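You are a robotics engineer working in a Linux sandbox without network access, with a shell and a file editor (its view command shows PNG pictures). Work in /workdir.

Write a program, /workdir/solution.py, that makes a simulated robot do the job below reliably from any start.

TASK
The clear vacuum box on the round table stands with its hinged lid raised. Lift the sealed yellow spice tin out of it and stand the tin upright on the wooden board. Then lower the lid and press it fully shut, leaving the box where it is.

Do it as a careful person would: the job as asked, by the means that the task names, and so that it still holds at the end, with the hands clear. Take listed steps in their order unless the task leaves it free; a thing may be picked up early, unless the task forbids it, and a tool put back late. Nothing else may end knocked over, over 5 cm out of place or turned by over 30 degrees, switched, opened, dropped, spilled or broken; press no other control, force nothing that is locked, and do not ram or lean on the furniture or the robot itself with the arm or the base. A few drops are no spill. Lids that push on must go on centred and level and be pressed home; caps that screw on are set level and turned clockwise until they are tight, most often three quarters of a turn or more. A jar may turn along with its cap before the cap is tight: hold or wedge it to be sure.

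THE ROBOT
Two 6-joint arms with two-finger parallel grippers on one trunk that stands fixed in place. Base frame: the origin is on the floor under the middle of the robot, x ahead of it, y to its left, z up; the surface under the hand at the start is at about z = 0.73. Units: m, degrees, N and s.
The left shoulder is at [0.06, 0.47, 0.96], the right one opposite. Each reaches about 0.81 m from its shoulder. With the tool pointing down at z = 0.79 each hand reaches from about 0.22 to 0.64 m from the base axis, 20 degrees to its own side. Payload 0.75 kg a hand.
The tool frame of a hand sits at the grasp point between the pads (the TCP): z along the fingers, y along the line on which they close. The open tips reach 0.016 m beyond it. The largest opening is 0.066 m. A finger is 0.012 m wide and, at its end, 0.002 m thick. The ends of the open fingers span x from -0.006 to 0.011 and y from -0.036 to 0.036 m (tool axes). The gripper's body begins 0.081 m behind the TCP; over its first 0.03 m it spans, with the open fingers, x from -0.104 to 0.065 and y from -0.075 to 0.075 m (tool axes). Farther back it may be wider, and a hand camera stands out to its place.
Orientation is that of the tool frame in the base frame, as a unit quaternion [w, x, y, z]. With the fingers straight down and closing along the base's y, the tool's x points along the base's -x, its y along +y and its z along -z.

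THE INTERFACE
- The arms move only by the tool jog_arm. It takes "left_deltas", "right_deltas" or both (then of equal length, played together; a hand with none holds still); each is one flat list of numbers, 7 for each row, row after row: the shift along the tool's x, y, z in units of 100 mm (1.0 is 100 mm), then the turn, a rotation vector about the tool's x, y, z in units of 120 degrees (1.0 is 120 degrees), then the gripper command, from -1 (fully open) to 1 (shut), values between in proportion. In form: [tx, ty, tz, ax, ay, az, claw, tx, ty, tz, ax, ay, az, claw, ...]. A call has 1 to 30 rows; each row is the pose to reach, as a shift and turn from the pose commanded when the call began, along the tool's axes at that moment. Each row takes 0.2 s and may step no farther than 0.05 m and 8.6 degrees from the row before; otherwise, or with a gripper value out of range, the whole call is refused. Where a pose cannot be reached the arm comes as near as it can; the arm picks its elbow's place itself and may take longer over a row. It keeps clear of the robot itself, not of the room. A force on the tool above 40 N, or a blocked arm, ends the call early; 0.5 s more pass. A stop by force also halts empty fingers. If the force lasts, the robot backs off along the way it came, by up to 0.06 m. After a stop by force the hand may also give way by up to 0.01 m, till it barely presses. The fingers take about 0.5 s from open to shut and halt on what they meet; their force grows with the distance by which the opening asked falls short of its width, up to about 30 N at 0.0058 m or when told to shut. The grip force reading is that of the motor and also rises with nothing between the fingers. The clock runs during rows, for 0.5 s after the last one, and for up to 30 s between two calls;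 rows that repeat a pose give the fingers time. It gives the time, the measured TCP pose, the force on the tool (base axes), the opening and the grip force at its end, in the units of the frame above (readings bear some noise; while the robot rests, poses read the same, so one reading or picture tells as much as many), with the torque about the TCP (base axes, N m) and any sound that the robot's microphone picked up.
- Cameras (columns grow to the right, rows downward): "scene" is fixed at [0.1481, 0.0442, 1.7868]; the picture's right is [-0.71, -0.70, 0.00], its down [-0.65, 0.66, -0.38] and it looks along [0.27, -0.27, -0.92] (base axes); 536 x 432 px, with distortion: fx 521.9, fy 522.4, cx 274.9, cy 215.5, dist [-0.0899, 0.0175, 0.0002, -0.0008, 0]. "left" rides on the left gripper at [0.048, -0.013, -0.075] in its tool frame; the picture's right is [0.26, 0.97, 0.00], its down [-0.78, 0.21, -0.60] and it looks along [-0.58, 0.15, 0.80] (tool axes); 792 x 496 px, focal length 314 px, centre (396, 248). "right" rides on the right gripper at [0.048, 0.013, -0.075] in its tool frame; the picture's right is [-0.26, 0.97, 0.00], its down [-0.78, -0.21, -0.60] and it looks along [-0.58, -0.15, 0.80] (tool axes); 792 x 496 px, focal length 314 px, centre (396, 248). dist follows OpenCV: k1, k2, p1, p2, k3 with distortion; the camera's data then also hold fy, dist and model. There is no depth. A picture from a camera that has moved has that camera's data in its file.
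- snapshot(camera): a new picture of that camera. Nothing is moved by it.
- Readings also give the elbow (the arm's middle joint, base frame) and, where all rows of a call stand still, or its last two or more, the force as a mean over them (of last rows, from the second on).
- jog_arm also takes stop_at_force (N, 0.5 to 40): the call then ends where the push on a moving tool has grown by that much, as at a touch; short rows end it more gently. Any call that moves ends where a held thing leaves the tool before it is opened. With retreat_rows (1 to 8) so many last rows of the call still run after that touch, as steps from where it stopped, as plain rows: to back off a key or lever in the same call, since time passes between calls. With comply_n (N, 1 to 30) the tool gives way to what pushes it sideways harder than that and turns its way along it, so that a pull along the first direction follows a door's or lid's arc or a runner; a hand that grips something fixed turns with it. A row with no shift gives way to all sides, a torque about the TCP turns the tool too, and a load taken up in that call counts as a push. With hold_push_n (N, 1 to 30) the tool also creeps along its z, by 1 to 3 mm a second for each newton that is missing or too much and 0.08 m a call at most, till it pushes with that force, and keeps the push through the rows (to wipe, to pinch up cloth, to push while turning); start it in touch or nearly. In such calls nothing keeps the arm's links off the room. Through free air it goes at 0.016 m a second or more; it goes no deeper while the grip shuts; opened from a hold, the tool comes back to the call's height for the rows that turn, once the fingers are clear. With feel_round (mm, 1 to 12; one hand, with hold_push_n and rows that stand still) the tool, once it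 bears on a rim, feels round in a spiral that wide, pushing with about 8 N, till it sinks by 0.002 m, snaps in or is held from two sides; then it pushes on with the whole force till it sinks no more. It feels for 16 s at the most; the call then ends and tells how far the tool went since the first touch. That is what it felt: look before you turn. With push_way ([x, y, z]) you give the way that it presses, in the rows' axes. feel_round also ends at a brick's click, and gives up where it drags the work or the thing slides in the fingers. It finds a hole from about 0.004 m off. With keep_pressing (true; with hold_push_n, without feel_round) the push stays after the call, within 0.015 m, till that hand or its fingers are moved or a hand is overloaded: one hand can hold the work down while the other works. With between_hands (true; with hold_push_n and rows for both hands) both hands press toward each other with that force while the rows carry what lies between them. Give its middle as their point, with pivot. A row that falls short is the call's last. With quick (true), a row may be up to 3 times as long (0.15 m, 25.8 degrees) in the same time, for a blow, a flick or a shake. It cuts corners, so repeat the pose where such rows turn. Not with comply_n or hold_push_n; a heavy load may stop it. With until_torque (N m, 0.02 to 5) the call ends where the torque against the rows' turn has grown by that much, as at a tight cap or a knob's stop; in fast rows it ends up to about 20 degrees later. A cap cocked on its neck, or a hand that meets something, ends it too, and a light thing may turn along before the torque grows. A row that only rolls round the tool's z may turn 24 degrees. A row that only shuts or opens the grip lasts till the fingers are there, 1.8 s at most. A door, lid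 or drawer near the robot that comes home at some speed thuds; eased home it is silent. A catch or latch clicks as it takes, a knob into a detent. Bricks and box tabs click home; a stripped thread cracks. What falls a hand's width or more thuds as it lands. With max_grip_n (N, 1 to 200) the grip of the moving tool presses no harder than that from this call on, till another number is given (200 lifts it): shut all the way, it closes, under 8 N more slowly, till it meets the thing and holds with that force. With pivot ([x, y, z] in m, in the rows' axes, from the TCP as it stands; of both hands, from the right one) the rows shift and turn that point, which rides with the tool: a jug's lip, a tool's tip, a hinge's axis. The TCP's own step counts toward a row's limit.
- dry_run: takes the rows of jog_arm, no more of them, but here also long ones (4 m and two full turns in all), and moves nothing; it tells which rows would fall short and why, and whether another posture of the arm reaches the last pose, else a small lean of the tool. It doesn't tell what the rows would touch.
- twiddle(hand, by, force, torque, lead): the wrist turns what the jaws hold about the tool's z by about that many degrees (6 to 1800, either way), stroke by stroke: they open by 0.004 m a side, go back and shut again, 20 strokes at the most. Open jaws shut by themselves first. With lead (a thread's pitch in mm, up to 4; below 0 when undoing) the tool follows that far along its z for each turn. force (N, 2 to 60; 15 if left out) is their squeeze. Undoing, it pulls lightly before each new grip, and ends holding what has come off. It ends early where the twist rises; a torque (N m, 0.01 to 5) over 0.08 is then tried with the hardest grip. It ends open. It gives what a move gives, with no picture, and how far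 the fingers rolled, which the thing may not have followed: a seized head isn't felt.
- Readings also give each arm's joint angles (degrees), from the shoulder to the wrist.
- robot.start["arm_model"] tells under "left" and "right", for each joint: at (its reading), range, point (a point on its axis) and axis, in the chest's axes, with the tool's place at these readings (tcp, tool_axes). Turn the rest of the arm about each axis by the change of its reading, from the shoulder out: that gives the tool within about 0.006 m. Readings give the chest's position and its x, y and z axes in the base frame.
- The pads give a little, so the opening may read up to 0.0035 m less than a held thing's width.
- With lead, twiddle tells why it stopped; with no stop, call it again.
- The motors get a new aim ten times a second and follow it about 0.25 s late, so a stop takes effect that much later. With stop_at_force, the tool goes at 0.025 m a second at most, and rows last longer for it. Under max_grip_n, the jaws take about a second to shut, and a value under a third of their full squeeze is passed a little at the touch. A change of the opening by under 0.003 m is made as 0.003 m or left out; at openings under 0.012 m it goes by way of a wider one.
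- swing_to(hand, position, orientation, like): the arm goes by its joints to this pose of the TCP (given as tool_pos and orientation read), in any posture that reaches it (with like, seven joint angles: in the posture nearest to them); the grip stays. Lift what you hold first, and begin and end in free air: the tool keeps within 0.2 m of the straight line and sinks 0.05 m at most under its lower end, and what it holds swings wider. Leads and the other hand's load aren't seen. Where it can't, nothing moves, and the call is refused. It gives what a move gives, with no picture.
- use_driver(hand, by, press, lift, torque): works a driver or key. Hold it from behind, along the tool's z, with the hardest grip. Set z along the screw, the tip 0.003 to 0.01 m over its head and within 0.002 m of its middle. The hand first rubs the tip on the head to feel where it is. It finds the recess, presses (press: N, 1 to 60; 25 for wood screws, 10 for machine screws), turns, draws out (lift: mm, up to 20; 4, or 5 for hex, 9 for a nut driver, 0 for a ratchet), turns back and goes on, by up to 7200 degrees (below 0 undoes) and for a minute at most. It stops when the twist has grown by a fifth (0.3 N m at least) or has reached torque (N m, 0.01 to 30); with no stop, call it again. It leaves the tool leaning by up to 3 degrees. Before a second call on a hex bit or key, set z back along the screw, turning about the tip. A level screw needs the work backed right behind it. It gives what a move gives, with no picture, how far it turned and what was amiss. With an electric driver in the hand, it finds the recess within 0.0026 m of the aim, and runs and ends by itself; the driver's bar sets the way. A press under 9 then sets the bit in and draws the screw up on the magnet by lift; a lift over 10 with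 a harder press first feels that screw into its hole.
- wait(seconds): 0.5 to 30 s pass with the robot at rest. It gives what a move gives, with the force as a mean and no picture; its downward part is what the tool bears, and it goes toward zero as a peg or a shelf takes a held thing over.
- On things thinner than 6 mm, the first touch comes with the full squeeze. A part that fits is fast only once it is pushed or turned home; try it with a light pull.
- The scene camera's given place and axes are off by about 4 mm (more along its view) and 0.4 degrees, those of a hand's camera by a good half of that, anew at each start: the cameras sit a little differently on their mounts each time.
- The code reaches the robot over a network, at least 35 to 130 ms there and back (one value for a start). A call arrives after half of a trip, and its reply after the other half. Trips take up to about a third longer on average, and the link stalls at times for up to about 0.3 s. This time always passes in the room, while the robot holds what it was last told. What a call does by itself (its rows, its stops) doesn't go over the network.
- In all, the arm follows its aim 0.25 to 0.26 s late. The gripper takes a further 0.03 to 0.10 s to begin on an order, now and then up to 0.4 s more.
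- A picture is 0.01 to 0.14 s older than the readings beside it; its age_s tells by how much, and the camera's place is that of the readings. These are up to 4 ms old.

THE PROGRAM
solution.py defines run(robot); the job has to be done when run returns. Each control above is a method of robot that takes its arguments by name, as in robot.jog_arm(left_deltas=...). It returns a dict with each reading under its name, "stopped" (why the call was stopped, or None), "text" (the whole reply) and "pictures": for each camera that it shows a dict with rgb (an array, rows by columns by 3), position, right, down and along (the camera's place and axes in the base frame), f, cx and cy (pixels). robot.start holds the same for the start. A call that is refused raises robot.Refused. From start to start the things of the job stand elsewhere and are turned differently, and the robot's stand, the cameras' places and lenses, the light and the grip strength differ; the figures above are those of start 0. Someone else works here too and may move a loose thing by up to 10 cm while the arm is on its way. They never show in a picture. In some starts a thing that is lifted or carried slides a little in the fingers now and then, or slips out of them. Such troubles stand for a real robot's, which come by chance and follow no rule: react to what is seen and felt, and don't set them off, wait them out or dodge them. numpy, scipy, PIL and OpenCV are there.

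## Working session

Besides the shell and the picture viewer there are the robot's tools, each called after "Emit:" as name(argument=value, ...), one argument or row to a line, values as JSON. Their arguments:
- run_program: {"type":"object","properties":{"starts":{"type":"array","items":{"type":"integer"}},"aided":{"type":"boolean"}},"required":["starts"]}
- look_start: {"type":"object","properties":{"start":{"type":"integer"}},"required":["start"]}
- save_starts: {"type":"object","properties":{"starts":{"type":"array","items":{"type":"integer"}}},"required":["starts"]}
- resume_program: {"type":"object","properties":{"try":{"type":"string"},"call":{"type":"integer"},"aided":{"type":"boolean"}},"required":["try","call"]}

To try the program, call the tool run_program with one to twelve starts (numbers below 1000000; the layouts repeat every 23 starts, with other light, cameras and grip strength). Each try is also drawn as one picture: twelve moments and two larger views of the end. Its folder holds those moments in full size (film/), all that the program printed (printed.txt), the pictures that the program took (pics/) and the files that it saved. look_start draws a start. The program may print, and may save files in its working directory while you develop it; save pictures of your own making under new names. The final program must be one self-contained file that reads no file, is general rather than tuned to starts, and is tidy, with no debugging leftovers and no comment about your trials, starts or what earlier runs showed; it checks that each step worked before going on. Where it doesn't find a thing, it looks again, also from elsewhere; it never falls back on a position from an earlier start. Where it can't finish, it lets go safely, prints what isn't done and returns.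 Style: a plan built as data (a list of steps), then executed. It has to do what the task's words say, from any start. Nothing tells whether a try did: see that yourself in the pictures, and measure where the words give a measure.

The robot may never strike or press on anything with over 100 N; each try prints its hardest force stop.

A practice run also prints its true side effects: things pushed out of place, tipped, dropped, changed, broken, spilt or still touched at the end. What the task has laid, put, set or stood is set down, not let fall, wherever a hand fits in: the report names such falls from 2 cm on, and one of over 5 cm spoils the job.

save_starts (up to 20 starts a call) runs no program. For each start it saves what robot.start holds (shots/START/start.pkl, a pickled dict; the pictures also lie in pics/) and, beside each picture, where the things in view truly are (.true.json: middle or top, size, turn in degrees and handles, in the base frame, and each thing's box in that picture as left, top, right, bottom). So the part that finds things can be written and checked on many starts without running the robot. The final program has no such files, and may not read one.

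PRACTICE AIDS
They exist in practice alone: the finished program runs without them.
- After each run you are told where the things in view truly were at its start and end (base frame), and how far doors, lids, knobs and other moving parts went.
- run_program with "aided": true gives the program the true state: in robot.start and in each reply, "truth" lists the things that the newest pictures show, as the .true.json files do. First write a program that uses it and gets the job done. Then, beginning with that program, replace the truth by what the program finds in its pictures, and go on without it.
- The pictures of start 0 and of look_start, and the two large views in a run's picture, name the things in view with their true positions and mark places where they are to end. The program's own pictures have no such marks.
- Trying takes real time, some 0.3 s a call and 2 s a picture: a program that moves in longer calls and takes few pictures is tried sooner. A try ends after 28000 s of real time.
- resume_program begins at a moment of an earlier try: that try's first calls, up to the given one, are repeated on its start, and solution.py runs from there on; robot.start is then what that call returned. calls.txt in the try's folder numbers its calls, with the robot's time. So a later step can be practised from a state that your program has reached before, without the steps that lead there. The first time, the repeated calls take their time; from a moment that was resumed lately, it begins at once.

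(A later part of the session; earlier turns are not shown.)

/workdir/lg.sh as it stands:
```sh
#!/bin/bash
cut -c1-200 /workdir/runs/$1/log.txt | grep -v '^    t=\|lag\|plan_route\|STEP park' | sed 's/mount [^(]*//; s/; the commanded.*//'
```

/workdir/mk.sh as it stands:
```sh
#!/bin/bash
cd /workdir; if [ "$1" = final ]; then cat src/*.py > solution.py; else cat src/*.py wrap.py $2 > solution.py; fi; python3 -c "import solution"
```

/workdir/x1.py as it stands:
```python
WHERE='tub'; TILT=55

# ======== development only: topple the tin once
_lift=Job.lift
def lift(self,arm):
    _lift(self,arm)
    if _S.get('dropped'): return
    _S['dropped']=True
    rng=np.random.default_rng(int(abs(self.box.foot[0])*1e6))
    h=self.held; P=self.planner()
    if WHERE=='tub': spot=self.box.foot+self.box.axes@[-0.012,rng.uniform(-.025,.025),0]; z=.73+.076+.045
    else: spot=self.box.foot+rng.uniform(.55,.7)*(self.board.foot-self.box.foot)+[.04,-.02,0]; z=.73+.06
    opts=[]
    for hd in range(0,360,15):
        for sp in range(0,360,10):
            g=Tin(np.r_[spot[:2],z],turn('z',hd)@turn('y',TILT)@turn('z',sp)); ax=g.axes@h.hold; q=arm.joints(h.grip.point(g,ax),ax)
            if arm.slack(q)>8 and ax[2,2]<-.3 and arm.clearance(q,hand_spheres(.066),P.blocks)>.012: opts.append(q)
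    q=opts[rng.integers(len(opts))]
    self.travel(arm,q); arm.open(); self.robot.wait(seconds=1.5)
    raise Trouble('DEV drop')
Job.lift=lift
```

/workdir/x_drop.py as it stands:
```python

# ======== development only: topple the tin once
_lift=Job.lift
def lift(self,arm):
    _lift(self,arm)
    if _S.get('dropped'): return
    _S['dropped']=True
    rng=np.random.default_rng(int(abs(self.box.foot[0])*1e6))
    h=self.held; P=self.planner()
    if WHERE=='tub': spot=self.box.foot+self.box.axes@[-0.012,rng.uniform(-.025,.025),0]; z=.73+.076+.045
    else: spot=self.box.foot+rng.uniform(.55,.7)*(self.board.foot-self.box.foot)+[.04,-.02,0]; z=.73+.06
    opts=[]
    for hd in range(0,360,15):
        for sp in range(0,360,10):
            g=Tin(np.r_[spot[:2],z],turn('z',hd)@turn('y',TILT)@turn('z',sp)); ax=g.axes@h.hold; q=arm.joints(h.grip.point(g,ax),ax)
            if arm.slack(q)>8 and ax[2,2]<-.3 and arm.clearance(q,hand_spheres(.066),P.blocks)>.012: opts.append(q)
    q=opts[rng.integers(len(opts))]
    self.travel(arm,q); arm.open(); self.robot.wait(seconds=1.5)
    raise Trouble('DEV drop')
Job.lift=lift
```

```bash
cd /workdir && ./lg.sh 021_start200; echo; ./lg.sh 021_start203
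```

```text
STEP survey the table
   scene 1 ([0.42, 0.146, 0.771], 0)
   find_box: 0.82 [419.3, 146.2] -45.3 (1.0s)
   find_board: 0.82 [314.1, -90.2] -41.3 (1.0s)
STEP look into the tub
   view 2 ([0.42, 0.146, 0.771], 0)
   register: 90 0.75 shift [5.2, 2.5, -0.7] turn [2.0, 2.1, -1.3] (0.9s)
   tin 0.83 [420.5, 145.0, 771.2] [0.0, 0.0, 1.0]
   planning for tin in box frame [1.7, 0.1, 41.2] axis [0. 0. 1.], 1 spots
   transfer ('left', 0.022, (0.003, 0.004), 0.066, 0.15, 'hd -15 tilt 16 lean 0 xz 0.28', [314.1, -90.2, 777.0], [0.0, 0.0, 1.0]) (1.1s)
STEP look at the tin
   view 3 ([0.42, 0.146, 0.771], 0)
   register: 90 0.84 shift [-3.6, -3.9, -0.1] turn [-0.0, -0.5, -0.8] (0.6s)
   tin 0.84 [420.2, 144.3, 771.8] [0.0, 0.0, 1.0]
STEP hover over the tin
   view 4 ([0.42, 0.146, 0.771], 0)
   tin 0.81 [420.2, 141.5, 771.1] [0.0, 0.0, 1.0]
      miss at 0.065: [1.5, 2.2, 1.8]
   view 5 ([0.42, 0.146, 0.771], 0)
   tin 0.88 [420.2, 141.6, 771.2] [0.0, 0.0, 1.0]
      miss at 0.065: [-0.9, 0.3, -0.1]
STEP line up with the tin
   view 6 ([0.42, 0.146, 0.771], 0)
   tin 0.84 [421.1, 141.7, 772.8] [0.0, 0.0, 1.0]
      miss at 0.035: [1.4, -1.7, -1.3]
STEP close in on the tin
   view 7 ([0.42, 0.146, 0.771], 0)
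   follow 0.82 [421.3, 141.0, 772.2] [0.0, 0.0, 1.0]
      miss at 0: [1.1, 1.3, 1.4]
      miss at 0: [1.1, 1.3, 1.4]
STEP grip the tin
STEP lift the tin
   STOPPED stopped in row 11 (left hand): the held thing left the tool
Planning anew after: lift the tin: stopped in row 11 (left hand): the held thing left the tool
STEP survey the table
   scene 8 ([0.404, 0.127, 0.762], 90)
   find_box: 0.81 [419.3, 146.2] -45.2 (2.1s)
   search_tin: 1.22 [405.9, 127.4, 757.2] [0.61, -0.79, 0.02] (3.8s)
   find_board: 0.81 [313.8, -89.7] -41.5 (1.0s)
STEP look into the tub
   view 9 ([0.404, 0.127, 0.762], 90)
   register: 90 0.77 shift [1.4, 2.1, -0.6] turn [-0.4, -0.5, 1.0] (1.3s)
   tin 1.28 [404.0, 127.4, 762.4] [0.6, -0.8, -0.02]
   planning for tin in box frame [2.6, -24.1, 32.4] axis [ 0.99 -0.14 -0.02], 1 spots
   transfer ('left', 0.03, (0.003, 0.012), 0.06, 1.04, 'hd -30 tilt 32 lean 13 xz 0.47', [436.7, -59.8, 756.0], [1.0, 0.0, 0.0]) (16.8s)
STEP look at the tin
   view 10 ([0.404, 0.127, 0.762], 90)
   register: 90 0.69 shift [-3.3, 0.1, -2.1] turn [-2.3, -0.3, -0.9] (0.6s)
   tin 1.38 [404.0, 127.4, 761.9] [0.59, -0.81, 0.0]
STEP hover over the tin
   view 11 ([0.404, 0.127, 0.762], 90)
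   tin 1.36 [403.4, 129.6, 761.3] [0.59, -0.8, -0.01]
      miss at 0.065: [-1.4, -1.0, -0.8]
STEP line up with the tin
   view 12 ([0.404, 0.127, 0.762], 90)
   tin 1.37 [403.2, 129.8, 760.6] [0.59, -0.8, -0.02]
      miss at 0.035: [0.1, -0.6, 1.2]
STEP close in on the tin
   view 13 ([0.404, 0.127, 0.762], 90)
   follow 1.20 [403.4, 129.7, 759.7] [0.59, -0.81, 0.01]
      miss at 0: [-0.5, 0.2, 1.6]
      miss at 0: [-0.5, 0.2, 1.6]
STEP grip the tin
STEP lift the tin
STEP carry the tin
STEP check the board
   scene 14 ([0.443, -0.055, 0.833], 89)
   find_board: 0.69 [313.9, -90.4] -41.5 (0.5s)
STEP bring the tin down
STEP set the tin down
STEP let go of the tin
STEP survey the table
   scene 15 ([0.441, -0.06, 0.755], 90)
   find_box: 0.82 [419.5, 146.1] -45.2 (1.9s)
   search_tin: 1.58 [441.1, -59.7, 753.8] [0.73, -0.69, 0.01] (3.3s)
   find_board: 0.80 [314.1, -90.2] -41.4 (0.5s)
   planning for tin in box frame [161.4, -129.6, 23.8] axis [1.   0.03 0.01], 0 spots
   transfer ('right', 0.03, (0.003, 0.006), 0.066, 0.26, 'hd 169 tilt 31 lean 7 xz 0.49', [314.1, -90.2, 777.0], [0.0, 0.0, 1.0]) (1.7s)
STEP look at the tin
   view 16 ([0.441, -0.06, 0.755], 90)
   tin 1.39 [440.2, -59.4, 758.8] [0.74, -0.67, -0.01]
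STEP hover over the tin
   view 17 ([0.441, -0.06, 0.755], 90)
   tin 1.45 [442.0, -61.3, 758.2] [0.74, -0.67, 0.01]
      miss at 0.065: [-2.1, -0.6, -1.7]
STEP line up with the tin
   view 18 ([0.441, -0.06, 0.755], 90)
   tin 1.48 [442.4, -61.3, 756.9] [0.74, -0.67, -0.02]
      miss at 0.035: [-1.7, 1.2, 0.3]
STEP close in on the tin
   view 19 ([0.441, -0.06, 0.755], 90)
   follow 1.39 [443.0, -61.8, 756.2] [0.75, -0.66, -0.03]
      miss at 0: [-2.0, -0.5, 2.4]
   view 20 ([0.441, -0.06, 0.755], 90)
   follow 1.43 [443.3, -62.0, 756.5] [0.75, -0.67, -0.03]
      miss at 0: [-0.7, -0.9, 0.7]
      miss at 0: [-0.7, -0.9, 0.7]
STEP grip the tin
STEP lift the tin
   STOPPED stopped in row 8 (right hand): the held thing left the tool
Planning anew after: lift the tin: stopped in row 8 (right hand): the held thing left the tool
STEP survey the table
   scene 21 ([0.445, -0.061, 0.756], 90)
   find_box: 0.82 [419.4, 146.2] -45.2 (2.0s)
   search_tin: 1.59 [444.3, -60.0, 755.8] [0.72, -0.7, 0.02] (3.4s)
   find_board: 0.80 [313.9, -89.9] -41.5 (0.5s)
   planning for tin in box frame [163.8, -127.6, 25.8] axis [1.   0.02 0.02], 0 spots
   transfer ('right', 0.03, (0.003, 0.006), 0.066, 0.25, 'hd 171 tilt 29 lean 6 xz 0.48', [313.9, -89.9, 777.0], [0.0, 0.0, 1.0]) (1.4s)
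STEP look at the tin
   view 22 ([0.445, -0.061, 0.756], 90)
   tin 1.33 [443.4, -60.0, 759.3] [0.73, -0.68, -0.02]
STEP hover over the tin
   view 23 ([0.445, -0.061, 0.756], 90)
   tin 1.46 [445.6, -61.5, 758.5] [0.73, -0.68, -0.01]
      miss at 0.065: [-3.5, -0.2, -0.2]
STEP line up with the tin
   view 24 ([0.445, -0.061, 0.756], 90)
   tin 1.47 [446.1, -62.0, 757.9] [0.73, -0.68, -0.01]
      miss at 0.035: [0.6, 0.6, 0.3]
STEP close in on the tin
   view 25 ([0.445, -0.061, 0.756], 90)
   follow 1.41 [446.9, -62.6, 757.0] [0.73, -0.68, -0.03]
      miss at 0: [-0.1, -1.3, 0.7]
      miss at 0: [-0.1, -1.3, 0.7]
STEP grip the tin
STEP lift the tin
STEP carry the tin
STEP check the board
   scene 26 ([0.309, -0.089, 0.853], 2)
   find_board: 0.59 [313.9, -90.0] -41.7 (0.5s)
STEP bring the tin down
STEP set the tin down
STEP let go of the tin
STEP survey the table
   scene 27 ([0.307, -0.09, 0.777], 0)
   find_box: 0.82 [419.5, 146.2] -45.2 (2.1s)
   search_tin: 1.16 [306.9, -89.5, 771.8] [0.0, 0.0, 1.0] (3.3s)
   find_board: 0.62 [314.3, -90.3] -41.3 (0.5s)
   plan_lid_push: right (-0.136, -0.065, 0) hd 95 tilt 35 lean 0 xz -0.57 (0.2s)
   plan_lid_push: left (-0.157, 0, -0.002) hd -25 tilt 5 lean -2 xz -0.08 (0.3s)
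STEP look at the lid
   view 28 ([0.307, -0.09, 0.777], 0)
   register: 90 0.57 shift [-5.6, 3.4, 0.5] turn [1.6, -1.1, -1.6] (1.0s)
   register: 0 0.40 shift [1.3, 5.0, 29.8] turn [0.5, 1.5, -0.7] (0.5s)
   register: 15 0.28 shift [15.8, -12.9, -1.6] turn [10.5, 0.9, -4.4] (0.7s)
   register: 30 0.17 shift [5.4, 13.6, 4.9] turn [-2.8, 3.7, -0.7] (0.7s)
   register: 45 0.27 shift [1.5, -11.8, -5.3] turn [8.4, 0.2, -4.4] (0.6s)
   register: 60 0.25 shift [-10.8, 3.3, -2.7] turn [1.8, -2.3, -2.1] (0.7s)
   register: 75 0.36 shift [-4.0, 3.0, -2.4] turn [2.3, -0.9, -1.8] (0.7s)
   register: 90 0.57 shift [-5.6, 3.4, 0.5] turn [1.6, -1.1, -1.6] (0.7s)
   register: 85 0.54 shift [-12.2, 8.3, -1.9] turn [0.4, -2.9, -1.9] (0.7s)
   register: 90 0.57 shift [-5.6, 3.4, 0.5] turn [1.6, -1.1, -1.6] (0.7s)
   read_lid: 90 true 89.7 (6.9s)
   register: 90 0.57 shift [-5.6, 3.4, 0.5] turn [1.6, -1.1, -1.6] (0.6s)
STEP swing the lid down
STEP look at the lid
   view 29 ([0.307, -0.09, 0.777], 0)
   register: 25 0.84 shift [-1.5, 2.4, -0.5] turn [2.2, -0.5, 0.8] (0.6s)
   read_lid: 25 true 24.9 (0.6s)
   register: 25 0.84 shift [-1.5, 2.4, -0.5] turn [2.2, -0.5, 0.8] (0.4s)
STEP lower the lid
STEP press the lid home
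STEP survey the table
   scene 30 ([0.307, -0.09, 0.777], 0)
   find_box: 0.86 [419.9, 145.8] -45.2 (2.0s)
   search_tin: 1.16 [307.0, -89.6, 771.8] [0.0, 0.0, 1.0] (3.2s)
   find_board: 0.59 [314.1, -89.9] -41.5 (0.5s)
The tin stands on the board and the lid is shut.

STEP survey the table
   scene 1 ([0.523, 0.042, 0.771], 0)
   find_box: 0.76 [516.9, 52.1] -44.5 (1.3s)
   find_board: 0.86 [306.8, -209.9] -54.4 (0.5s)
STEP look into the tub
   view 2 ([0.523, 0.042, 0.771], 0)
   register: 90 0.70 shift [-0.5, -3.9, 2.0] turn [4.1, -0.2, -2.4] (1.7s)
   tin 0.88 [520.5, 48.8, 768.4] [0.0, 0.0, 1.0]
   planning for tin in box frame [4.9, 0.2, 38.4] axis [0. 0. 1.], 3 spots
   transfer ('left', 0.022, (0.003, 0.004), 0.066, 0.37, 'hd -0 tilt 32 lean 0 xz -0.53', [286.4, -181.4, 777.0], [0.0, 0.0, 1.0]) (2.0s)
STEP look at the tin
   view 3 ([0.523, 0.042, 0.771], 0)
   register: 90 0.70 shift [-4.6, 6.2, 1.5] turn [-1.6, -1.9, -0.1] (0.9s)
   tin 0.85 [522.1, 48.2, 767.6] [0.0, 0.0, 1.0]
STEP hover over the tin
   view 4 ([0.519, -0.011, 0.771], 0)
   tin 1.07 [515.8, -3.3, 773.8] [0.0, 0.0, 1.0]
Planning anew after: hover over the tin: the tin is not as it was planned for
   planning for tin in box frame [38.0, -40.2, 43.8] axis [0. 0. 1.], 3 spots
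   transfer ('left', 0.014, (0.004, 0.014), 0.06, 0.4, 'hd -25 tilt 36 lean 0 xz 0.59', [515.9, 24.8, 771.0], [0.0, 0.0, 1.0]) (4.7s)
STEP look at the tin
   view 5 ([0.519, -0.011, 0.771], 0)
   register: 90 0.88 shift [-6.8, 5.4, -6.7] turn [-1.6, -2.2, 0.2] (0.7s)
   tin 0.88 [512.2, -1.9, 768.8] [0.0, 0.0, 1.0]
STEP hover over the tin
   view 6 ([0.519, -0.011, 0.771], 0)
   tin 0.85 [510.5, -1.0, 769.3] [0.0, 0.0, 1.0]
      miss at 0.065: [-0.4, 1.3, -0.1]
STEP line up with the tin
   view 7 ([0.519, -0.011, 0.771], 0)
   tin 0.83 [509.6, -1.1, 769.2] [0.0, 0.0, 1.0]
      miss at 0.035: [-0.8, 1.1, 0.6]
STEP close in on the tin
   view 8 ([0.519, -0.011, 0.771], 0)
   follow 0.83 [508.7, -0.8, 769.2] [0.0, 0.0, 1.0]
      miss at 0: [0.4, -0.9, -0.2]
      miss at 0: [0.4, -0.9, -0.2]
STEP grip the tin
STEP draw the tin away from the tub's walls
STEP set the tin down
STEP let go of the tin
STEP survey the table
   scene 9 ([0.527, 0.014, 0.771], 0)
   find_box: 0.77 [516.8, 52.1] -44.6 (1.9s)
   search_tin: 0.90 [523.9, 23.7, 766.1] [0.0, 0.0, 1.0] (2.7s)
   find_board: 0.86 [306.8, -209.6] -54.4 (0.5s)
STEP look into the tub
   view 10 ([0.527, 0.014, 0.771], 0)
   register: 90 0.75 shift [-5.9, 6.3, 0.5] turn [-0.1, 2.4, -1.2] (0.9s)
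   tin 0.85 [522.0, 23.6, 770.8] [0.0, 0.0, 1.0]
   planning for tin in box frame [23.7, -16.7, 40.8] axis [0. 0. 1.], 3 spots
   transfer ('left', 0.022, (0.003, 0.004), 0.066, 0.37, 'hd -15 tilt 40 lean 0 xz 0.64', [286.5, -181.1, 777.0], [0.0, 0.0, 1.0]) (1.2s)
STEP look at the tin
   view 11 ([0.527, 0.014, 0.771], 0)
   register: 90 0.83 shift [-3.5, 1.2, -0.7] turn [1.1, -1.7, 0.7] (0.6s)
   tin 0.89 [521.8, 22.8, 769.1] [0.0, 0.0, 1.0]
STEP hover over the tin
   view 12 ([0.527, 0.014, 0.771], 0)
   tin 0.86 [520.1, 23.1, 770.6] [0.0, 0.0, 1.0]
      miss at 0.065: [-0.4, 1.1, -1.3]
STEP line up with the tin
   view 13 ([0.527, 0.014, 0.771], 0)
   tin 0.87 [519.4, 23.0, 771.8] [0.0, 0.0, 1.0]
      miss at 0.035: [0.7, -0.0, -0.7]
STEP close in on the tin
   view 14 ([0.527, 0.014, 0.771], 0)
   follow 0.79 [518.9, 23.4, 772.6] [0.0, 0.0, 1.0]
      miss at 0: [1.4, -0.5, -0.9]
      miss at 0: [1.4, -0.5, -0.9]
STEP grip the tin
STEP lift the tin
STEP carry the tin
STEP check the board
   scene 15 ([0.295, -0.192, 0.857], 1)
   find_board: 0.53 [306.7, -210.2] -54.4 (0.5s)
STEP bring the tin down
STEP set the tin down
STEP let go of the tin
STEP survey the table
   scene 16 ([0.295, -0.193, 0.777], 0)
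   find_box: 0.76 [516.8, 52.2] -44.6 (2.2s)
   search_tin: 1.05 [290.3, -187.1, 772.0] [0.0, 0.0, 1.0] (2.6s)
   find_board: 0.69 [306.9, -209.6] -54.5 (0.4s)
   plan_lid_push: right (-0.136, -0.065, 0) hd 95 tilt 35 lean 0 xz -0.57 (0.2s)
   plan_lid_push: left (-0.157, 0, -0.002) hd 5 tilt 15 lean 0 xz -0.26 (0.2s)
STEP look at the lid
   view 17 ([0.295, -0.193, 0.777], 0)
   register: 90 0.64 shift [-8.0, 11.9, 1.2] turn [0.8, -1.7, 0.6] (0.7s)
   register: 0 0.50 shift [-14.6, 6.2, 27.4] turn [0.5, -1.1, 0.8] (0.5s)
   register: 15 0.29 shift [11.6, -12.7, 13.9] turn [10.8, 4.5, -5.6] (0.5s)
   register: 30 0.21 shift [-12.6, 8.0, 9.3] turn [3.1, -3.4, -3.4] (0.5s)
   register: 45 0.28 shift [-9.4, -1.6, -3.4] turn [6.2, -2.6, -1.6] (0.6s)
   register: 60 0.28 shift [-5.5, 7.7, -0.0] turn [1.9, -0.6, 0.4] (0.6s)
   register: 75 0.42 shift [-8.8, 11.1, 0.1] turn [1.1, -1.7, 0.3] (0.6s)
   register: 90 0.64 shift [-8.0, 11.9, 1.2] turn [0.8, -1.7, 0.6] (0.6s)
   register: 85 0.63 shift [-16.4, 16.6, -2.3] turn [-0.3, -4.0, 0.2] (0.6s)
   register: 90 0.64 shift [-8.0, 11.9, 1.2] turn [0.8, -1.7, 0.6] (0.6s)
   read_lid: 90 true 90.0 (5.9s)
   register: 90 0.64 shift [-8.0, 11.9, 1.2] turn [0.8, -1.7, 0.6] (0.5s)
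STEP swing the lid down
STEP look at the lid
   view 18 ([0.295, -0.193, 0.777], 0)
   register: 25 0.85 shift [-7.4, 1.9, 1.0] turn [-0.3, 1.0, -0.6] (0.6s)
   read_lid: 25 true 24.1 (0.6s)
   register: 25 0.85 shift [-7.4, 1.9, 1.0] turn [-0.3, 1.0, -0.6] (0.5s)
STEP lower the lid
STEP press the lid home
STEP survey the table
   scene 19 ([0.295, -0.193, 0.777], 0)
   find_box: 0.80 [517.0, 51.8] -44.8 (1.9s)
   search_tin: 1.05 [290.8, -187.4, 770.7] [0.0, 0.0, 1.0] (2.5s)
   find_board: 0.69 [306.8, -209.6] -54.8 (0.4s)
The tin stands on the board and the lid is shut.
```

View /workdir/runs/021_start200/film.png

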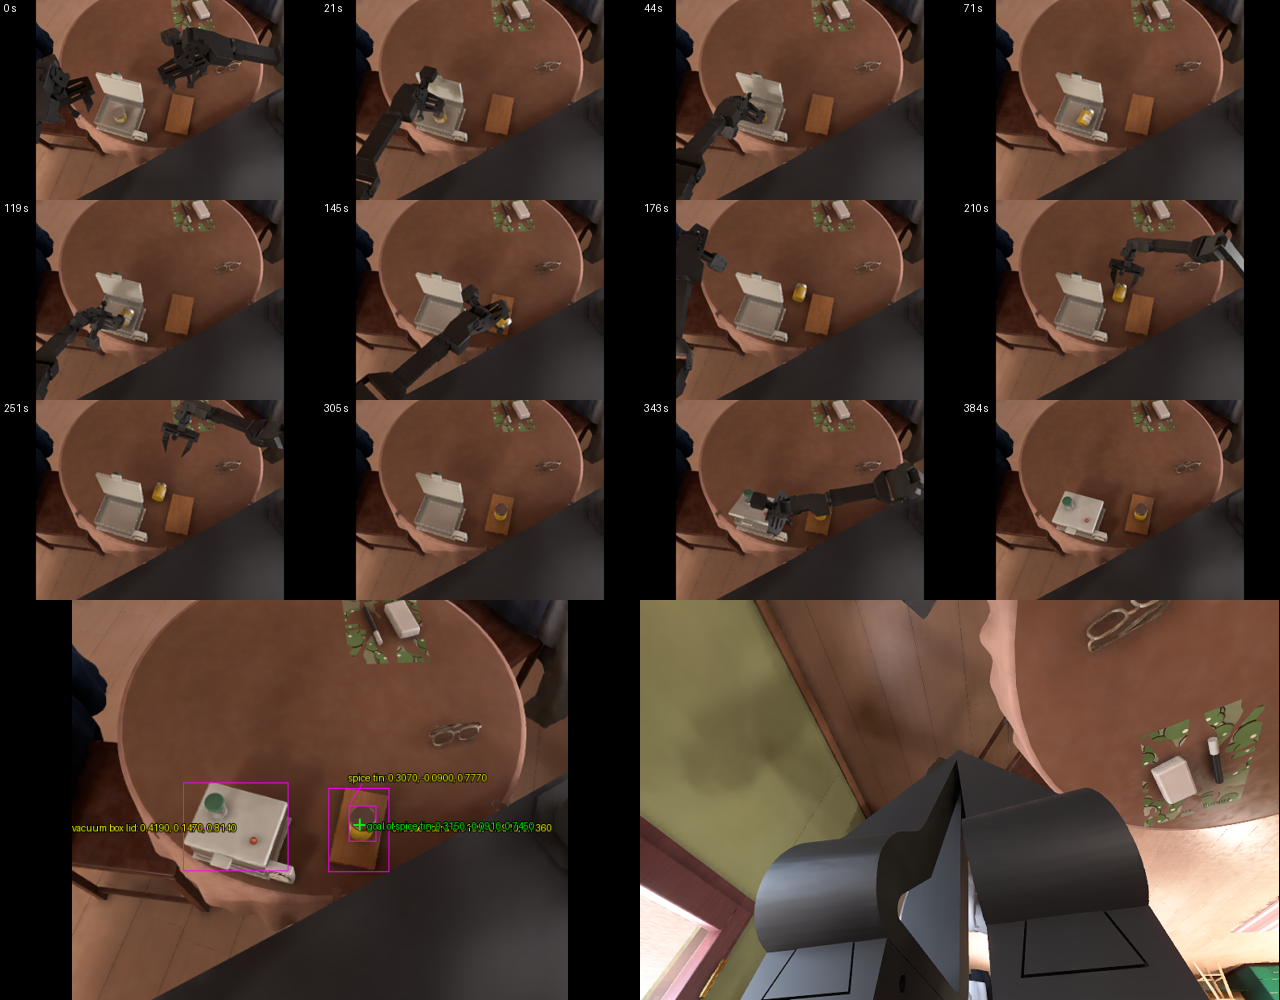

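```bash
cd /workdir && (echo "WHERE='tub'; TILT=70"; cat x_drop.py) > x1.py; ./mk.sh dev x1.py
```

```text
(no output)
```

Emit:
run_program(
  starts=[0,19,10,1,15,5],
  aided=true,
)

```text
start 0: the program ran to its end; ended at 236 s after 112 calls; force stops 0; side effects: none; picture: runs/022_start0/film.png
truly, at the start (base frame, m): spice tin middle [0.573, -0.078, 0.771], turned -135.0 degrees; cheese board middle [0.366, -0.378, 0.736], turned -172.0 degrees; vacuum box lid middle [0.621, -0.125, 0.899], turned to 90.0 degrees (shut 0.0, open 90.0)
truly, at the end (base frame, m): spice tin middle [0.366, -0.378, 0.777], turned -175.0 degrees; cheese board middle [0.366, -0.378, 0.736], turned -172.0 degrees; vacuum box lid middle [0.574, -0.091, 0.814], turned to -0.0 degrees (shut 0.0, open 90.0)
truly, parts that move: vacuum box lid turns from 0 (shut) to 90 (open) degrees: 90 at the start, -0 to 90 on the way, -0 at the end; vacuum box pump slides from 0 (shut) to 28 (open) mm: -0 at the start, -0 to -0 on the way, -0 at the end; vacuum box air key slides from 0 (shut) to 3 (open) mm: -0 at the start, -0 to -0 on the way, -0 at the end
Planning anew after: hover over the tin: the tin is not as it was planned for
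Planning anew after: lift the tin: DEV drop
The tin stands on the board and the lid is shut.

start 19: the program ran to its end; ended at 446 s after 185 calls; force stops 0; side effects: none; picture: runs/022_start19/film.png
truly, at the start (base frame, m): spice tin middle [0.523, 0.043, 0.771], turned -135.0 degrees; cheese board middle [0.312, -0.217, 0.736], turned 125.0 degrees; vacuum box lid middle [0.571, -0.005, 0.899], turned to 90.0 degrees (shut 0.0, open 90.0); vacuum box middle [0.506, 0.025, 0.767], turned -135.0 degrees; vacuum box pump middle [0.633, -0.01, 0.887], slid to -0.0 (shut 0.0, open 0.028)
truly, at the end (base frame, m): spice tin middle [0.291, -0.182, 0.777], turned -18.0 degrees; cheese board middle [0.312, -0.217, 0.736], turned 125.0 degrees; vacuum box lid middle [0.527, 0.039, 0.814], turned to -0.0 degrees (shut 0.0, open 90.0)
truly, parts that move: vacuum box lid turns from 0 (shut) to 90 (open) degrees: 90 at the start, -0 to 90 on the way, -0 at the end; vacuum box pump slides from 0 (shut) to 28 (open) mm: -0 at the start, -0 to -0 on the way, -0 at the end; vacuum box air key slides from 0 (shut) to 3 (open) mm: -0 at the start, -0 to -0 on the way, -0 at the end
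Planning anew after: hover over the tin: the tin is not as it was planned for
Planning anew after: lift the tin: DEV drop
The tin stands on the board and the lid is shut.

start 10: the program ran to its end; ended at 311 s after 140 calls; force stops 0; side effects: none; picture: runs/022_start10/film.png
truly, at the start (base frame, m): spice tin middle [0.569, -0.003, 0.771], turned -135.0 degrees; cheese board middle [0.312, -0.165, 0.736], turned -56.0 degrees; vacuum box lid middle [0.617, -0.05, 0.899], turned to 90.0 degrees (shut 0.0, open 90.0)
truly, at the end (base frame, m): spice tin middle [0.31, -0.168, 0.777], turned -160.0 degrees; cheese board middle [0.312, -0.165, 0.736], turned -56.0 degrees; vacuum box lid middle [0.57, -0.004, 0.814], turned to -0.0 degrees (shut 0.0, open 90.0)
truly, parts that move: vacuum box lid turns from 0 (shut) to 90 (open) degrees: 90 at the start, -0 to 90 on the way, -0 at the end; vacuum box pump slides from 0 (shut) to 28 (open) mm: -0 at the start, -0 to -0 on the way, -0 at the end; vacuum box air key slides from 0 (shut) to 3 (open) mm: -0 at the start, -0 to -0 on the way, -0 at the end
Planning anew after: close in on the tin: the fingers do not get round the tin
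Planning anew after: lift the tin: DEV drop
The tin stands on the board and the lid is shut.

start 1: the program ran to its end; ended at 529 s after 206 calls; force stops 0; side effects: none; picture: runs/022_start1/film.png
truly, at the start (base frame, m): spice tin middle [0.443, 0.052, 0.771], turned -135.0 degrees; cheese board middle [0.342, -0.235, 0.736], turned -66.0 degrees; vacuum box lid middle [0.491, 0.005, 0.899], turned to 90.0 degrees (shut 0.0, open 90.0); vacuum box air key middle [0.463, -0.038, 0.927], slid to -0.0 (shut 0.0, open 0.003); vacuum box pump middle [0.552, 0.0, 0.887], slid to -0.0 (shut 0.0, open 0.028); vacuum box middle [0.425, 0.035, 0.767], turned -135.0 degrees
truly, at the end (base frame, m): spice tin middle [0.343, -0.24, 0.777], turned -64.0 degrees; cheese board middle [0.342, -0.235, 0.736], turned -66.0 degrees; vacuum box lid middle [0.448, 0.019, 0.814], turned to -0.0 degrees (shut 0.0, open 90.0)
truly, parts that move: vacuum box lid turns from 0 (shut) to 90 (open) degrees: 90 at the start, -0 to 90 on the way, -0 at the end; vacuum box air key slides from 0 (shut) to 3 (open) mm: -0 at the start, -0 to -0 on the way, -0 at the end; vacuum box pump slides from 0 (shut) to 28 (open) mm: -0 at the start, -0 to -0 on the way, -0 at the end
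Planning anew after: hover over the tin: the tin is not as it was planned for
Planning anew after: close in on the tin: the fingers do not get round the tin
Planning anew after: lift the tin: DEV drop
The tin stands on the board and the lid is shut.

start 15: the program ran to its end; ended at 998 s after 192 calls; force stops 0; side effects: tin tipped; tin was dropped, not set down; spice tin was let fall 7 cm into its place; picture: runs/022_start15/film.png
truly, at the start (base frame, m): spice tin middle [0.554, 0.012, 0.771], turned -135.0 degrees; cheese board middle [0.369, -0.238, 0.736], turned -80.0 degrees; vacuum box lid middle [0.602, -0.035, 0.899], turned to 90.0 degrees (shut 0.0, open 90.0); vacuum box middle [0.536, -0.006, 0.767], turned -135.0 degrees; vacuum box pump middle [0.663, -0.041, 0.887], slid to -0.0 (shut 0.0, open 0.028)
truly, at the end (base frame, m): spice tin middle [0.565, -0.006, 0.762], turned -129.0 degrees; cheese board middle [0.369, -0.238, 0.736], turned -80.0 degrees; vacuum box lid middle [0.59, -0.025, 0.892], turned to 71.4 degrees (shut 0.0, open 90.0)
truly, parts that move: vacuum box lid turns from 0 (shut) to 90 (open) degrees: 90 at the start, 71.4 to 90 on the way, 71.4 at the end; vacuum box pump slides from 0 (shut) to 28 (open) mm: -0 at the start, -0 to -0 on the way, -0 at the end; vacuum box air key slides from 0 (shut) to 3 (open) mm: -0 at the start, -0 to -0 on the way, -0 at the end
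Planning anew after: lift the tin: DEV drop
Planning anew after: no arm can get a safe grip on the tin
Planning anew after: no arm can get a safe grip on the tin
Planning anew after: no arm can get a safe grip on the tin
Planning anew after: no arm can get a safe grip on the tin
Planning anew after: no arm can get a safe grip on the tin
Planning anew after: no arm can get a safe grip on the tin
Planning anew after: no arm can get a safe grip on the tin
Planning anew after: no arm can get a safe grip on the tin
Planning anew after: no arm can get a safe grip on the tin
Planning anew after: no arm can get a safe grip on the tin
Planning anew after: no arm can get a safe grip on the tin
Planning anew after: no arm can get a safe grip on the tin
Planning anew after: no arm can get a safe grip on the tin
Planning anew after: no arm can get a safe grip on the tin
Planning anew after: no arm can get a safe grip on the tin
Planning anew after: no arm can get a safe grip on the tin
Planning anew after: no arm can get a safe grip on the tin
Planning anew after: no arm can get a safe grip on the tin
Planning anew after: no arm can get a safe grip on the tin
Planning anew after: no arm can get a safe grip on the tin
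Planning anew after: no arm can get a safe grip on the tin
Planning anew after: no arm can get a safe grip on the tin
Not done: the tin does not stand on the board.
Not done: the lid is not shut.

start 5: the program ran to its end; ended at 333 s after 141 calls; force stops 1, the hardest at 40 N; side effects: none; picture: runs/022_start5/film.png
truly, at the start (base frame, m): spice tin middle [0.511, 0.054, 0.771], turned -135.0 degrees; cheese board middle [0.296, -0.203, 0.736], turned -154.0 degrees; vacuum box lid middle [0.559, 0.007, 0.899], turned to 90.0 degrees (shut 0.0, open 90.0); vacuum box middle [0.494, 0.037, 0.767], turned -135.0 degrees; vacuum box pump middle [0.621, 0.002, 0.887], slid to -0.0 (shut 0.0, open 0.028)
truly, at the end (base frame, m): spice tin middle [0.274, -0.206, 0.777], turned -138.0 degrees; cheese board middle [0.296, -0.203, 0.736], turned -154.0 degrees; vacuum box lid middle [0.511, 0.055, 0.814], turned to -0.0 degrees (shut 0.0, open 90.0)
truly, parts that move: vacuum box lid turns from 0 (shut) to 90 (open) degrees: 90 at the start, -0 to 90 on the way, -0 at the end; vacuum box pump slides from 0 (shut) to 28 (open) mm: -0 at the start, -0 to -0 on the way, -0 at the end; vacuum box air key slides from 0 (shut) to 3 (open) mm: -0 at the start, -0 to -0 on the way, -0 at the end
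Planning anew after: lift the tin: DEV drop
Planning anew after: lift the tin: stopped in row 6 (left hand): the held thing left the tool; the commanded pose is now the measured one
Planning anew after: draw the tin away from the tub's walls: the left arm cannot reach [0.525 0.038 0.789]
The tin stands on the board and the lid is shut.
```

```bash
cd /workdir; ./lg.sh 022_start15 | grep -v 'register: [0-9]* 0.[0-4]' | head -150
```

```text
STEP survey the table
   scene 1 ([0.554, 0.012, 0.771], 0)
   find_box: 0.80 [561.7, 17.1] -45.4 (0.8s)
   find_board: 0.91 [376.3, -231.3] -80.7 (0.5s)
STEP look into the tub
   view 2 ([0.554, 0.012, 0.771], 0)
   register: 90 0.74 shift [8.5, 6.2, 0.4] turn [2.6, -0.9, -5.3] (0.9s)
   tin 0.88 [563.0, 16.4, 769.8] [0.0, 0.0, 1.0]
   planning for tin in box frame [1.4, 0.5, 39.8] axis [0. 0. 1.], 3 spots
   transfer ('right', 0.003, (0.003, 0.004), 0.066, 0.76, 'hd 65 tilt 44 lean 0 xz -0.69', [376.3, -231.3, 777.0], [0.0, 0.0, 1.0]) (2.9s)
STEP look at the tin
   view 3 ([0.554, 0.012, 0.771], 0)
   register: 90 0.72 shift [10.9, 4.7, -0.3] turn [-0.9, 1.0, -1.1] (0.9s)
   tin 1.21 [560.4, 17.2, 772.2] [0.0, 0.0, 1.0]
STEP hover over the tin
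   view 4 ([0.554, 0.012, 0.771], 0)
   tin 1.22 [560.5, 17.9, 772.4] [0.0, 0.0, 1.0]
      miss at 0.065: [0.7, -0.3, 1.1]
STEP line up with the tin
   view 5 ([0.554, 0.012, 0.771], 0)
   tin 1.14 [561.0, 18.3, 772.8] [0.0, 0.0, 1.0]
      miss at 0.035: [-1.0, 1.4, 0.1]
STEP close in on the tin
   view 6 ([0.554, 0.012, 0.771], 0)
   follow 1.18 [560.9, 18.7, 773.4] [0.0, 0.0, 1.0]
      miss at 0: [-1.4, 1.1, -0.8]
      miss at 0: [-1.4, 1.1, -0.8]
STEP grip the tin
STEP lift the tin
Planning anew after: lift the tin: DEV drop
STEP survey the table
   scene 7 ([0.565, -0.006, 0.762], 90)
   find_box: 0.60 [564.7, 7.0] -41.6 (1.7s)
   search_tin: 1.15 [576.7, -1.2, 754.5] [-0.76, 0.65, -0.01] (2.3s)
   find_board: 0.92 [376.3, -231.5] 99.3 (0.4s)
STEP look into the tub
   view 8 ([0.565, -0.006, 0.762], 90)
   register: 0 0.74 shift [5.0, 6.3, 21.7] turn [0.4, -0.4, -0.0] (0.5s)
   tin 1.31 [570.2, -0.7, 782.0] [-0.77, 0.64, 0.02]
   planning for tin in box frame [9.2, -2.1, 52.0] axis [-1.   -0.03  0.02], 3 spots
   transfer None (13.6s)
Planning anew after: no arm can get a safe grip on the tin
STEP survey the table
   scene 9 ([0.565, -0.006, 0.762], 90)
   find_box: 0.60 [565.1, 6.8] -41.8 (2.8s)
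   search_tin: 1.22 [577.8, -1.2, 751.3] [-0.76, 0.65, -0.01] (5.9s)
   find_board: 0.91 [376.3, -231.4] -80.8 (1.0s)
STEP look into the tub
   view 10 ([0.565, -0.006, 0.762], 90)
   register: 0 0.76 shift [5.1, 7.1, 21.6] turn [-0.3, -0.1, -0.4] (0.8s)
   tin 1.33 [570.3, -0.7, 782.3] [-0.76, 0.65, 0.02]
   planning for tin in box frame [8.8, -2.1, 52.3] axis [-1.   -0.02  0.02], 3 spots
   transfer None (14.3s)
Planning anew after: no arm can get a safe grip on the tin
STEP survey the table
   scene 11 ([0.565, -0.006, 0.762], 90)
   find_box: 0.60 [565.2, 6.6] -41.8 (1.8s)
   search_tin: 1.21 [583.6, -4.4, 742.9] [-0.72, 0.66, -0.23] (2.4s)
   find_board: 0.91 [376.4, -231.5] 99.1 (0.4s)
STEP look into the tub
   view 12 ([0.565, -0.006, 0.762], 90)
   register: 0 0.75 shift [6.3, 7.1, 21.6] turn [-0.1, 0.2, 0.0] (0.5s)
   tin 1.33 [571.2, -0.9, 781.3] [-0.76, 0.65, 0.02]
   planning for tin in box frame [9.5, -1.6, 51.3] axis [-1.   -0.03  0.02], 3 spots
   transfer None (15.2s)
Planning anew after: no arm can get a safe grip on the tin
STEP survey the table
   scene 13 ([0.565, -0.006, 0.762], 90)
   find_box: 0.60 [564.8, 7.1] -41.6 (3.4s)
   search_tin: 1.21 [576.4, -1.1, 755.4] [-0.75, 0.66, 0.0] (2.6s)
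   find_board: 0.91 [376.4, -231.5] -80.8 (0.5s)
STEP look into the tub
   view 14 ([0.565, -0.006, 0.762], 90)
   register: 0 0.75 shift [4.2, 7.0, 21.3] turn [0.1, -0.5, 0.2] (0.5s)
   tin 1.30 [571.1, -0.4, 780.6] [-0.77, 0.64, 0.02]
   planning for tin in box frame [9.7, -1.4, 50.6] axis [-1.   -0.03  0.02], 3 spots
   transfer None (11.6s)
Planning anew after: no arm can get a safe grip on the tin
STEP survey the table
   scene 15 ([0.565, -0.006, 0.762], 90)
   find_box: 0.61 [564.7, 7.0] -41.6 (2.4s)
   search_tin: 1.21 [584.2, -4.5, 741.1] [-0.71, 0.66, -0.23] (4.1s)
   find_board: 0.92 [376.3, -231.2] -80.8 (0.5s)
STEP look into the tub
   view 16 ([0.565, -0.006, 0.762], 90)
   register: 0 0.76 shift [4.8, 7.3, 21.8] turn [-0.0, 0.3, 0.0] (0.5s)
   tin 1.33 [569.8, -0.3, 782.4] [-0.77, 0.64, 0.02]
   planning for tin in box frame [8.7, -2.1, 52.4] axis [-1.   -0.03  0.02], 3 spots
   transfer None (11.0s)
Planning anew after: no arm can get a safe grip on the tin
STEP survey the table
   scene 17 ([0.565, -0.006, 0.762], 90)
   find_box: 0.61 [564.8, 6.9] -41.7 (1.8s)
   search_tin: 1.22 [577.0, -1.4, 753.6] [-0.75, 0.66, -0.01] (2.4s)
   find_board: 0.91 [376.4, -231.4] 99.1 (0.4s)
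STEP look into the tub
   view 18 ([0.565, -0.006, 0.762], 90)
   register: 0 0.76 shift [5.3, 7.4, 21.4] turn [-0.0, -0.0, -0.2] (0.5s)
   tin 1.31 [570.4, -0.4, 781.7] [-0.76, 0.65, 0.02]
   planning for tin in box frame [9.0, -1.8, 51.7] axis [-1.   -0.03  0.02], 3 spots
   transfer None (12.2s)
Planning anew after: no arm can get a safe grip on the tin
STEP survey the table
   scene 19 ([0.565, -0.006, 0.762], 90)
   find_box: 0.60 [564.7, 7.2] -41.6 (1.9s)
   search_tin: 1.21 [583.0, -4.4, 744.9] [-0.72, 0.65, -0.23] (2.3s)
   find_board: 0.91 [376.3, -231.6] 99.2 (0.4s)
STEP look into the tub
   view 20 ([0.565, -0.006, 0.762], 90)
   register: 0 0.76 shift [4.4, 7.9, 21.2] turn [-0.1, -0.1, 0.1] (0.6s)
   tin 1.33 [570.5, -0.1, 781.3] [-0.77, 0.64, 0.02]
   planning for tin in box frame [9.2, -1.6, 51.3] axis [-1.   -0.03  0.02], 3 spots
   transfer None (11.7s)
Planning anew after: no arm can get a safe grip on the tin
STEP survey the table
   scene 21 ([0.565, -0.006, 0.762], 90)
   find_box: 0.60 [565.2, 6.7] -41.8 (1.8s)
   search_tin: 1.20 [576.3, -1.2, 755.0] [-0.76, 0.65, 0.01] (2.3s)
   find_board: 0.92 [376.4, -231.6] -80.7 (0.4s)
STEP look into the tub
   view 22 ([0.565, -0.006, 0.762], 90)
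   register: 0 0.76 shift [5.3, 7.3, 21.3] turn [0.1, 0.1, -0.2] (0.5s)
   tin 1.35 [570.9, -0.6, 781.5] [-0.77, 0.64, 0.03]
   planning for tin in box frame [9.1, -1.6, 51.5] axis [-1.   -0.03  0.03], 3 spots
   transfer None (13.0s)
Planning anew after: no arm can get a safe grip on the tin
STEP survey the table
   scene 23 ([0.565, -0.006, 0.762], 90)
   find_box: 0.60 [564.6, 7.2] -41.5 (1.7s)
   search_tin: 1.27 [584.0, -4.1, 740.9] [-0.73, 0.66, -0.2] (2.3s)
   find_board: 0.92 [376.2, -231.3] -80.8 (0.4s)
STEP look into the tub
   view 24 ([0.565, -0.006, 0.762], 90)
   register: 0 0.76 shift [4.4, 7.7, 21.6] turn [0.0, 0.0, 0.3] (0.6s)
   tin 1.32 [569.4, 0.0, 782.6] [-0.77, 0.64, 0.02]
   planning for tin in box frame [8.4, -2.1, 52.6] axis [-1.   -0.03  0.02], 3 spots
   transfer None (12.8s)
Planning anew after: no arm can get a safe grip on the tin
STEP survey the table
   scene 25 ([0.565, -0.006, 0.762], 90)
   find_box: 0.61 [565.1, 6.7] -41.8 (1.7s)
   search_tin: 1.25 [584.4, -4.3, 740.6] [-0.72, 0.66, -0.22] (2.2s)
   find_board: 0.91 [376.4, -231.4] 99.1 (0.4s)
STEP look into the tub
   view 26 ([0.565, -0.006, 0.762], 90)
   register: 0 0.76 shift [6.0, 7.1, 21.5] turn [-0.0, 0.1, -0.2] (0.5s)
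   tin 1.30 [570.8, -0.8, 781.8] [-0.77, 0.64, 0.02]
   planning for tin in box frame [9.2, -1.8, 51.8] axis [-1.   -0.03  0.02], 3 spots
   transfer None (11.6s)
Planning anew after: no arm can get a safe grip on the tin
```

```bash
cd /workdir && ./lg.sh 022_start5 | grep -v 'register: [0-9]* 0.[0-4]\|find_b' | head -150
```

```text
STEP survey the table
   scene 1 ([0.511, 0.054, 0.771], 0)
STEP look into the tub
   view 2 ([0.511, 0.054, 0.771], 0)
   register: 90 0.79 shift [6.9, 3.9, -2.6] turn [4.3, -0.1, -0.3] (0.8s)
   tin 0.86 [515.8, 57.9, 768.9] [0.0, 0.0, 1.0]
   planning for tin in box frame [2.2, 1.1, 38.9] axis [0. 0. 1.], 3 spots
   transfer ('left', 0.022, (0.003, 0.004), 0.066, 0.48, 'hd -0 tilt 32 lean 0 xz -0.53', [410.4, -95.7, 765.0], [0.0, 0.0, 1.0]) (2.2s)
STEP look at the tin
   view 3 ([0.511, 0.054, 0.771], 0)
   register: 90 0.70 shift [-7.9, -2.0, -2.3] turn [-0.9, -0.5, -1.4] (0.9s)
   tin 0.93 [516.5, 57.2, 768.0] [0.0, 0.0, 1.0]
STEP hover over the tin
   view 4 ([0.511, 0.054, 0.771], 0)
   tin 1.01 [515.9, 58.4, 769.7] [0.0, 0.0, 1.0]
      miss at 0.065: [-0.4, 0.3, -2.2]
STEP line up with the tin
   view 5 ([0.511, 0.054, 0.771], 0)
   tin 0.96 [516.0, 58.9, 770.7] [0.0, 0.0, 1.0]
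      miss at 0.035: [-0.2, 0.3, -0.6]
STEP close in on the tin
   view 6 ([0.511, 0.054, 0.771], 0)
   follow 0.78 [515.0, 59.0, 771.2] [0.0, 0.0, 1.0]
      miss at 0: [0.9, -1.0, -0.5]
      miss at 0: [0.9, -1.0, -0.5]
STEP grip the tin
STEP lift the tin
Planning anew after: lift the tin: DEV drop
STEP survey the table
   scene 7 ([0.48, 0.032, 0.762], 90)
   search_tin: 0.77 [484.4, 37.1, 757.8] [-1.0, 0.08, 0.02] (2.3s)
STEP look into the tub
   view 8 ([0.48, 0.032, 0.762], 90)
   register: 90 0.80 shift [4.7, 5.2, -2.6] turn [0.4, -0.0, 1.1] (0.6s)
   tin 1.20 [481.4, 35.8, 761.7] [-0.99, 0.14, 0.03]
   planning for tin in box frame [-6.4, -38.6, 31.7] axis [-0.8  -0.6   0.03], 3 spots
   transfer ('left', 0.05, (0.003, 0.012), 0.06, 1.47, 'hd -53 tilt 13 lean 13 xz -0.00', [410.4, -95.4, 756.0], [-0.0, -1.0, 0.0]) (14.2s)
STEP look at the tin
   view 9 ([0.48, 0.032, 0.762], 90)
   register: 90 0.76 shift [0.2, -1.6, -2.3] turn [0.6, 0.1, -0.1] (0.5s)
   tin 1.21 [482.2, 34.9, 761.6] [-0.99, 0.13, -0.01]
STEP hover over the tin
   view 10 ([0.48, 0.032, 0.762], 90)
   tin 1.25 [483.5, 34.1, 761.8] [-0.99, 0.11, -0.0]
      miss at 0.065: [0.9, 1.8, -1.1]
STEP line up with the tin
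   view 11 ([0.48, 0.032, 0.762], 90)
   tin 1.18 [483.8, 34.2, 762.1] [-0.99, 0.11, -0.0]
      miss at 0.035: [-0.2, -1.3, 1.0]
STEP close in on the tin
   view 12 ([0.48, 0.032, 0.762], 90)
   follow 1.14 [483.4, 33.6, 762.1] [-0.99, 0.11, 0.01]
      miss at 0: [-0.0, -0.3, 1.6]
      miss at 0: [-0.0, -0.3, 1.6]
STEP grip the tin
STEP lift the tin
   STOPPED stopped in row 6 (left hand): the held thing left the tool
Planning anew after: lift the tin: stopped in row 6 (left hand): the held thing left the tool
STEP survey the table
   scene 13 ([0.491, 0.065, 0.762], 90)
   search_tin: 0.91 [492.3, 69.7, 767.3] [-0.97, 0.24, 0.02] (5.3s)
STEP look into the tub
   view 14 ([0.491, 0.065, 0.762], 90)
   register: 90 0.81 shift [2.8, 5.8, -3.4] turn [-0.8, -0.8, 0.0] (0.7s)
   tin 1.09 [493.2, 68.4, 760.8] [-0.98, 0.19, 0.01]
   planning for tin in box frame [-21.3, -7.3, 30.8] axis [-0.84 -0.55  0.01], 3 spots
   transfer ('left', 0.056, (0.004, 0.02), 0.06, 0.73, 'hd 56 tilt 23 lean -9 xz 0.36', [524.2, 48.2, 762.5], [-0.9, 0.4, 0.0]) (25.1s)
STEP look at the tin
   view 15 ([0.491, 0.065, 0.762], 90)
   register: 90 0.84 shift [5.1, -5.6, 2.7] turn [1.3, -0.1, 0.3] (0.6s)
   tin 1.21 [494.3, 68.8, 759.7] [-0.98, 0.2, -0.01]
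STEP hover over the tin
   view 16 ([0.491, 0.065, 0.762], 90)
   tin 1.21 [495.0, 66.9, 760.9] [-0.98, 0.19, -0.0]
      miss at 0.065: [3.2, 1.5, -1.0]
   view 17 ([0.491, 0.065, 0.762], 90)
   tin 1.21 [495.3, 67.1, 760.8] [-0.98, 0.19, -0.01]
      miss at 0.065: [-0.9, -0.0, -0.1]
STEP line up with the tin
   view 18 ([0.491, 0.065, 0.762], 90)
   tin 1.17 [495.4, 66.2, 761.2] [-0.98, 0.19, -0.0]
      miss at 0.035: [1.0, 0.3, 0.9]
STEP close in on the tin
   view 19 ([0.491, 0.065, 0.762], 90)
   follow 1.01 [495.4, 65.0, 761.4] [-0.98, 0.18, 0.01]
      miss at 0: [-0.1, 0.9, 0.6]
      miss at 0: [-0.1, 0.9, 0.6]
STEP grip the tin
STEP draw the tin away from the tub's walls
Planning anew after: draw the tin away from the tub's walls: the left arm cannot reach [0.525 0.038 0.789]
STEP lift the tin
STEP carry the tin
STEP check the board
   scene 20 ([0.274, -0.204, 0.848], 1)
STEP bring the tin down
STEP set the tin down
STEP let go of the tin
STEP survey the table
   scene 21 ([0.274, -0.206, 0.777], 0)
   search_tin: 0.88 [269.5, -199.9, 791.0] [0.0, 0.0, 1.0] (2.3s)
   plan_lid_push: right (-0.136, -0.065, 0) hd 95 tilt 35 lean 0 xz -0.57 (0.2s)
   plan_lid_push: left (-0.157, 0, -0.002) hd 5 tilt 15 lean 0 xz -0.26 (0.1s)
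STEP look at the lid
   view 22 ([0.274, -0.206, 0.777], 0)
   register: 90 0.64 shift [3.0, -0.3, -4.6] turn [-0.2, -1.0, 2.6] (0.8s)
   register: 0 0.50 shift [-13.3, -7.2, 12.9] turn [0.5, -2.6, 1.8] (0.5s)
   register: 75 0.50 shift [-3.9, 5.0, -11.5] turn [-0.5, -3.1, 2.0] (2.0s)
   register: 90 0.64 shift [3.0, -0.3, -4.6] turn [-0.2, -1.0, 2.6] (1.0s)
   register: 85 0.65 shift [-7.2, 4.5, -5.4] turn [-1.8, -3.5, 2.1] (0.9s)
   register: 90 0.64 shift [3.0, -0.3, -4.6] turn [-0.2, -1.0, 2.6] (0.6s)
   read_lid: 85 true 90.0 (8.8s)
   register: 85 0.65 shift [-7.2, 4.5, -5.4] turn [-1.8, -3.5, 2.1] (0.6s)
STEP swing the lid down
STEP look at the lid
   view 23 ([0.274, -0.206, 0.777], 0)
   register: 25 0.84 shift [-4.5, 11.5, -10.4] turn [-2.7, -2.2, 0.5] (0.5s)
   read_lid: 25 true 28.0 (0.5s)
   register: 25 0.84 shift [-4.5, 11.5, -10.4] turn [-2.7, -2.2, 0.5] (0.4s)
STEP lower the lid
STEP press the lid home
   STOPPED stopped in row 2 (left hand): the force on the tool passed its limit at 40 N (the readings are from after the stop)
STEP survey the table
   scene 24 ([0.274, -0.206, 0.777], 0)
   search_tin: 0.99 [267.6, -199.2, 800.3] [0.0, 0.0, 1.0] (3.3s)
The tin stands on the board and the lid is shut.
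```

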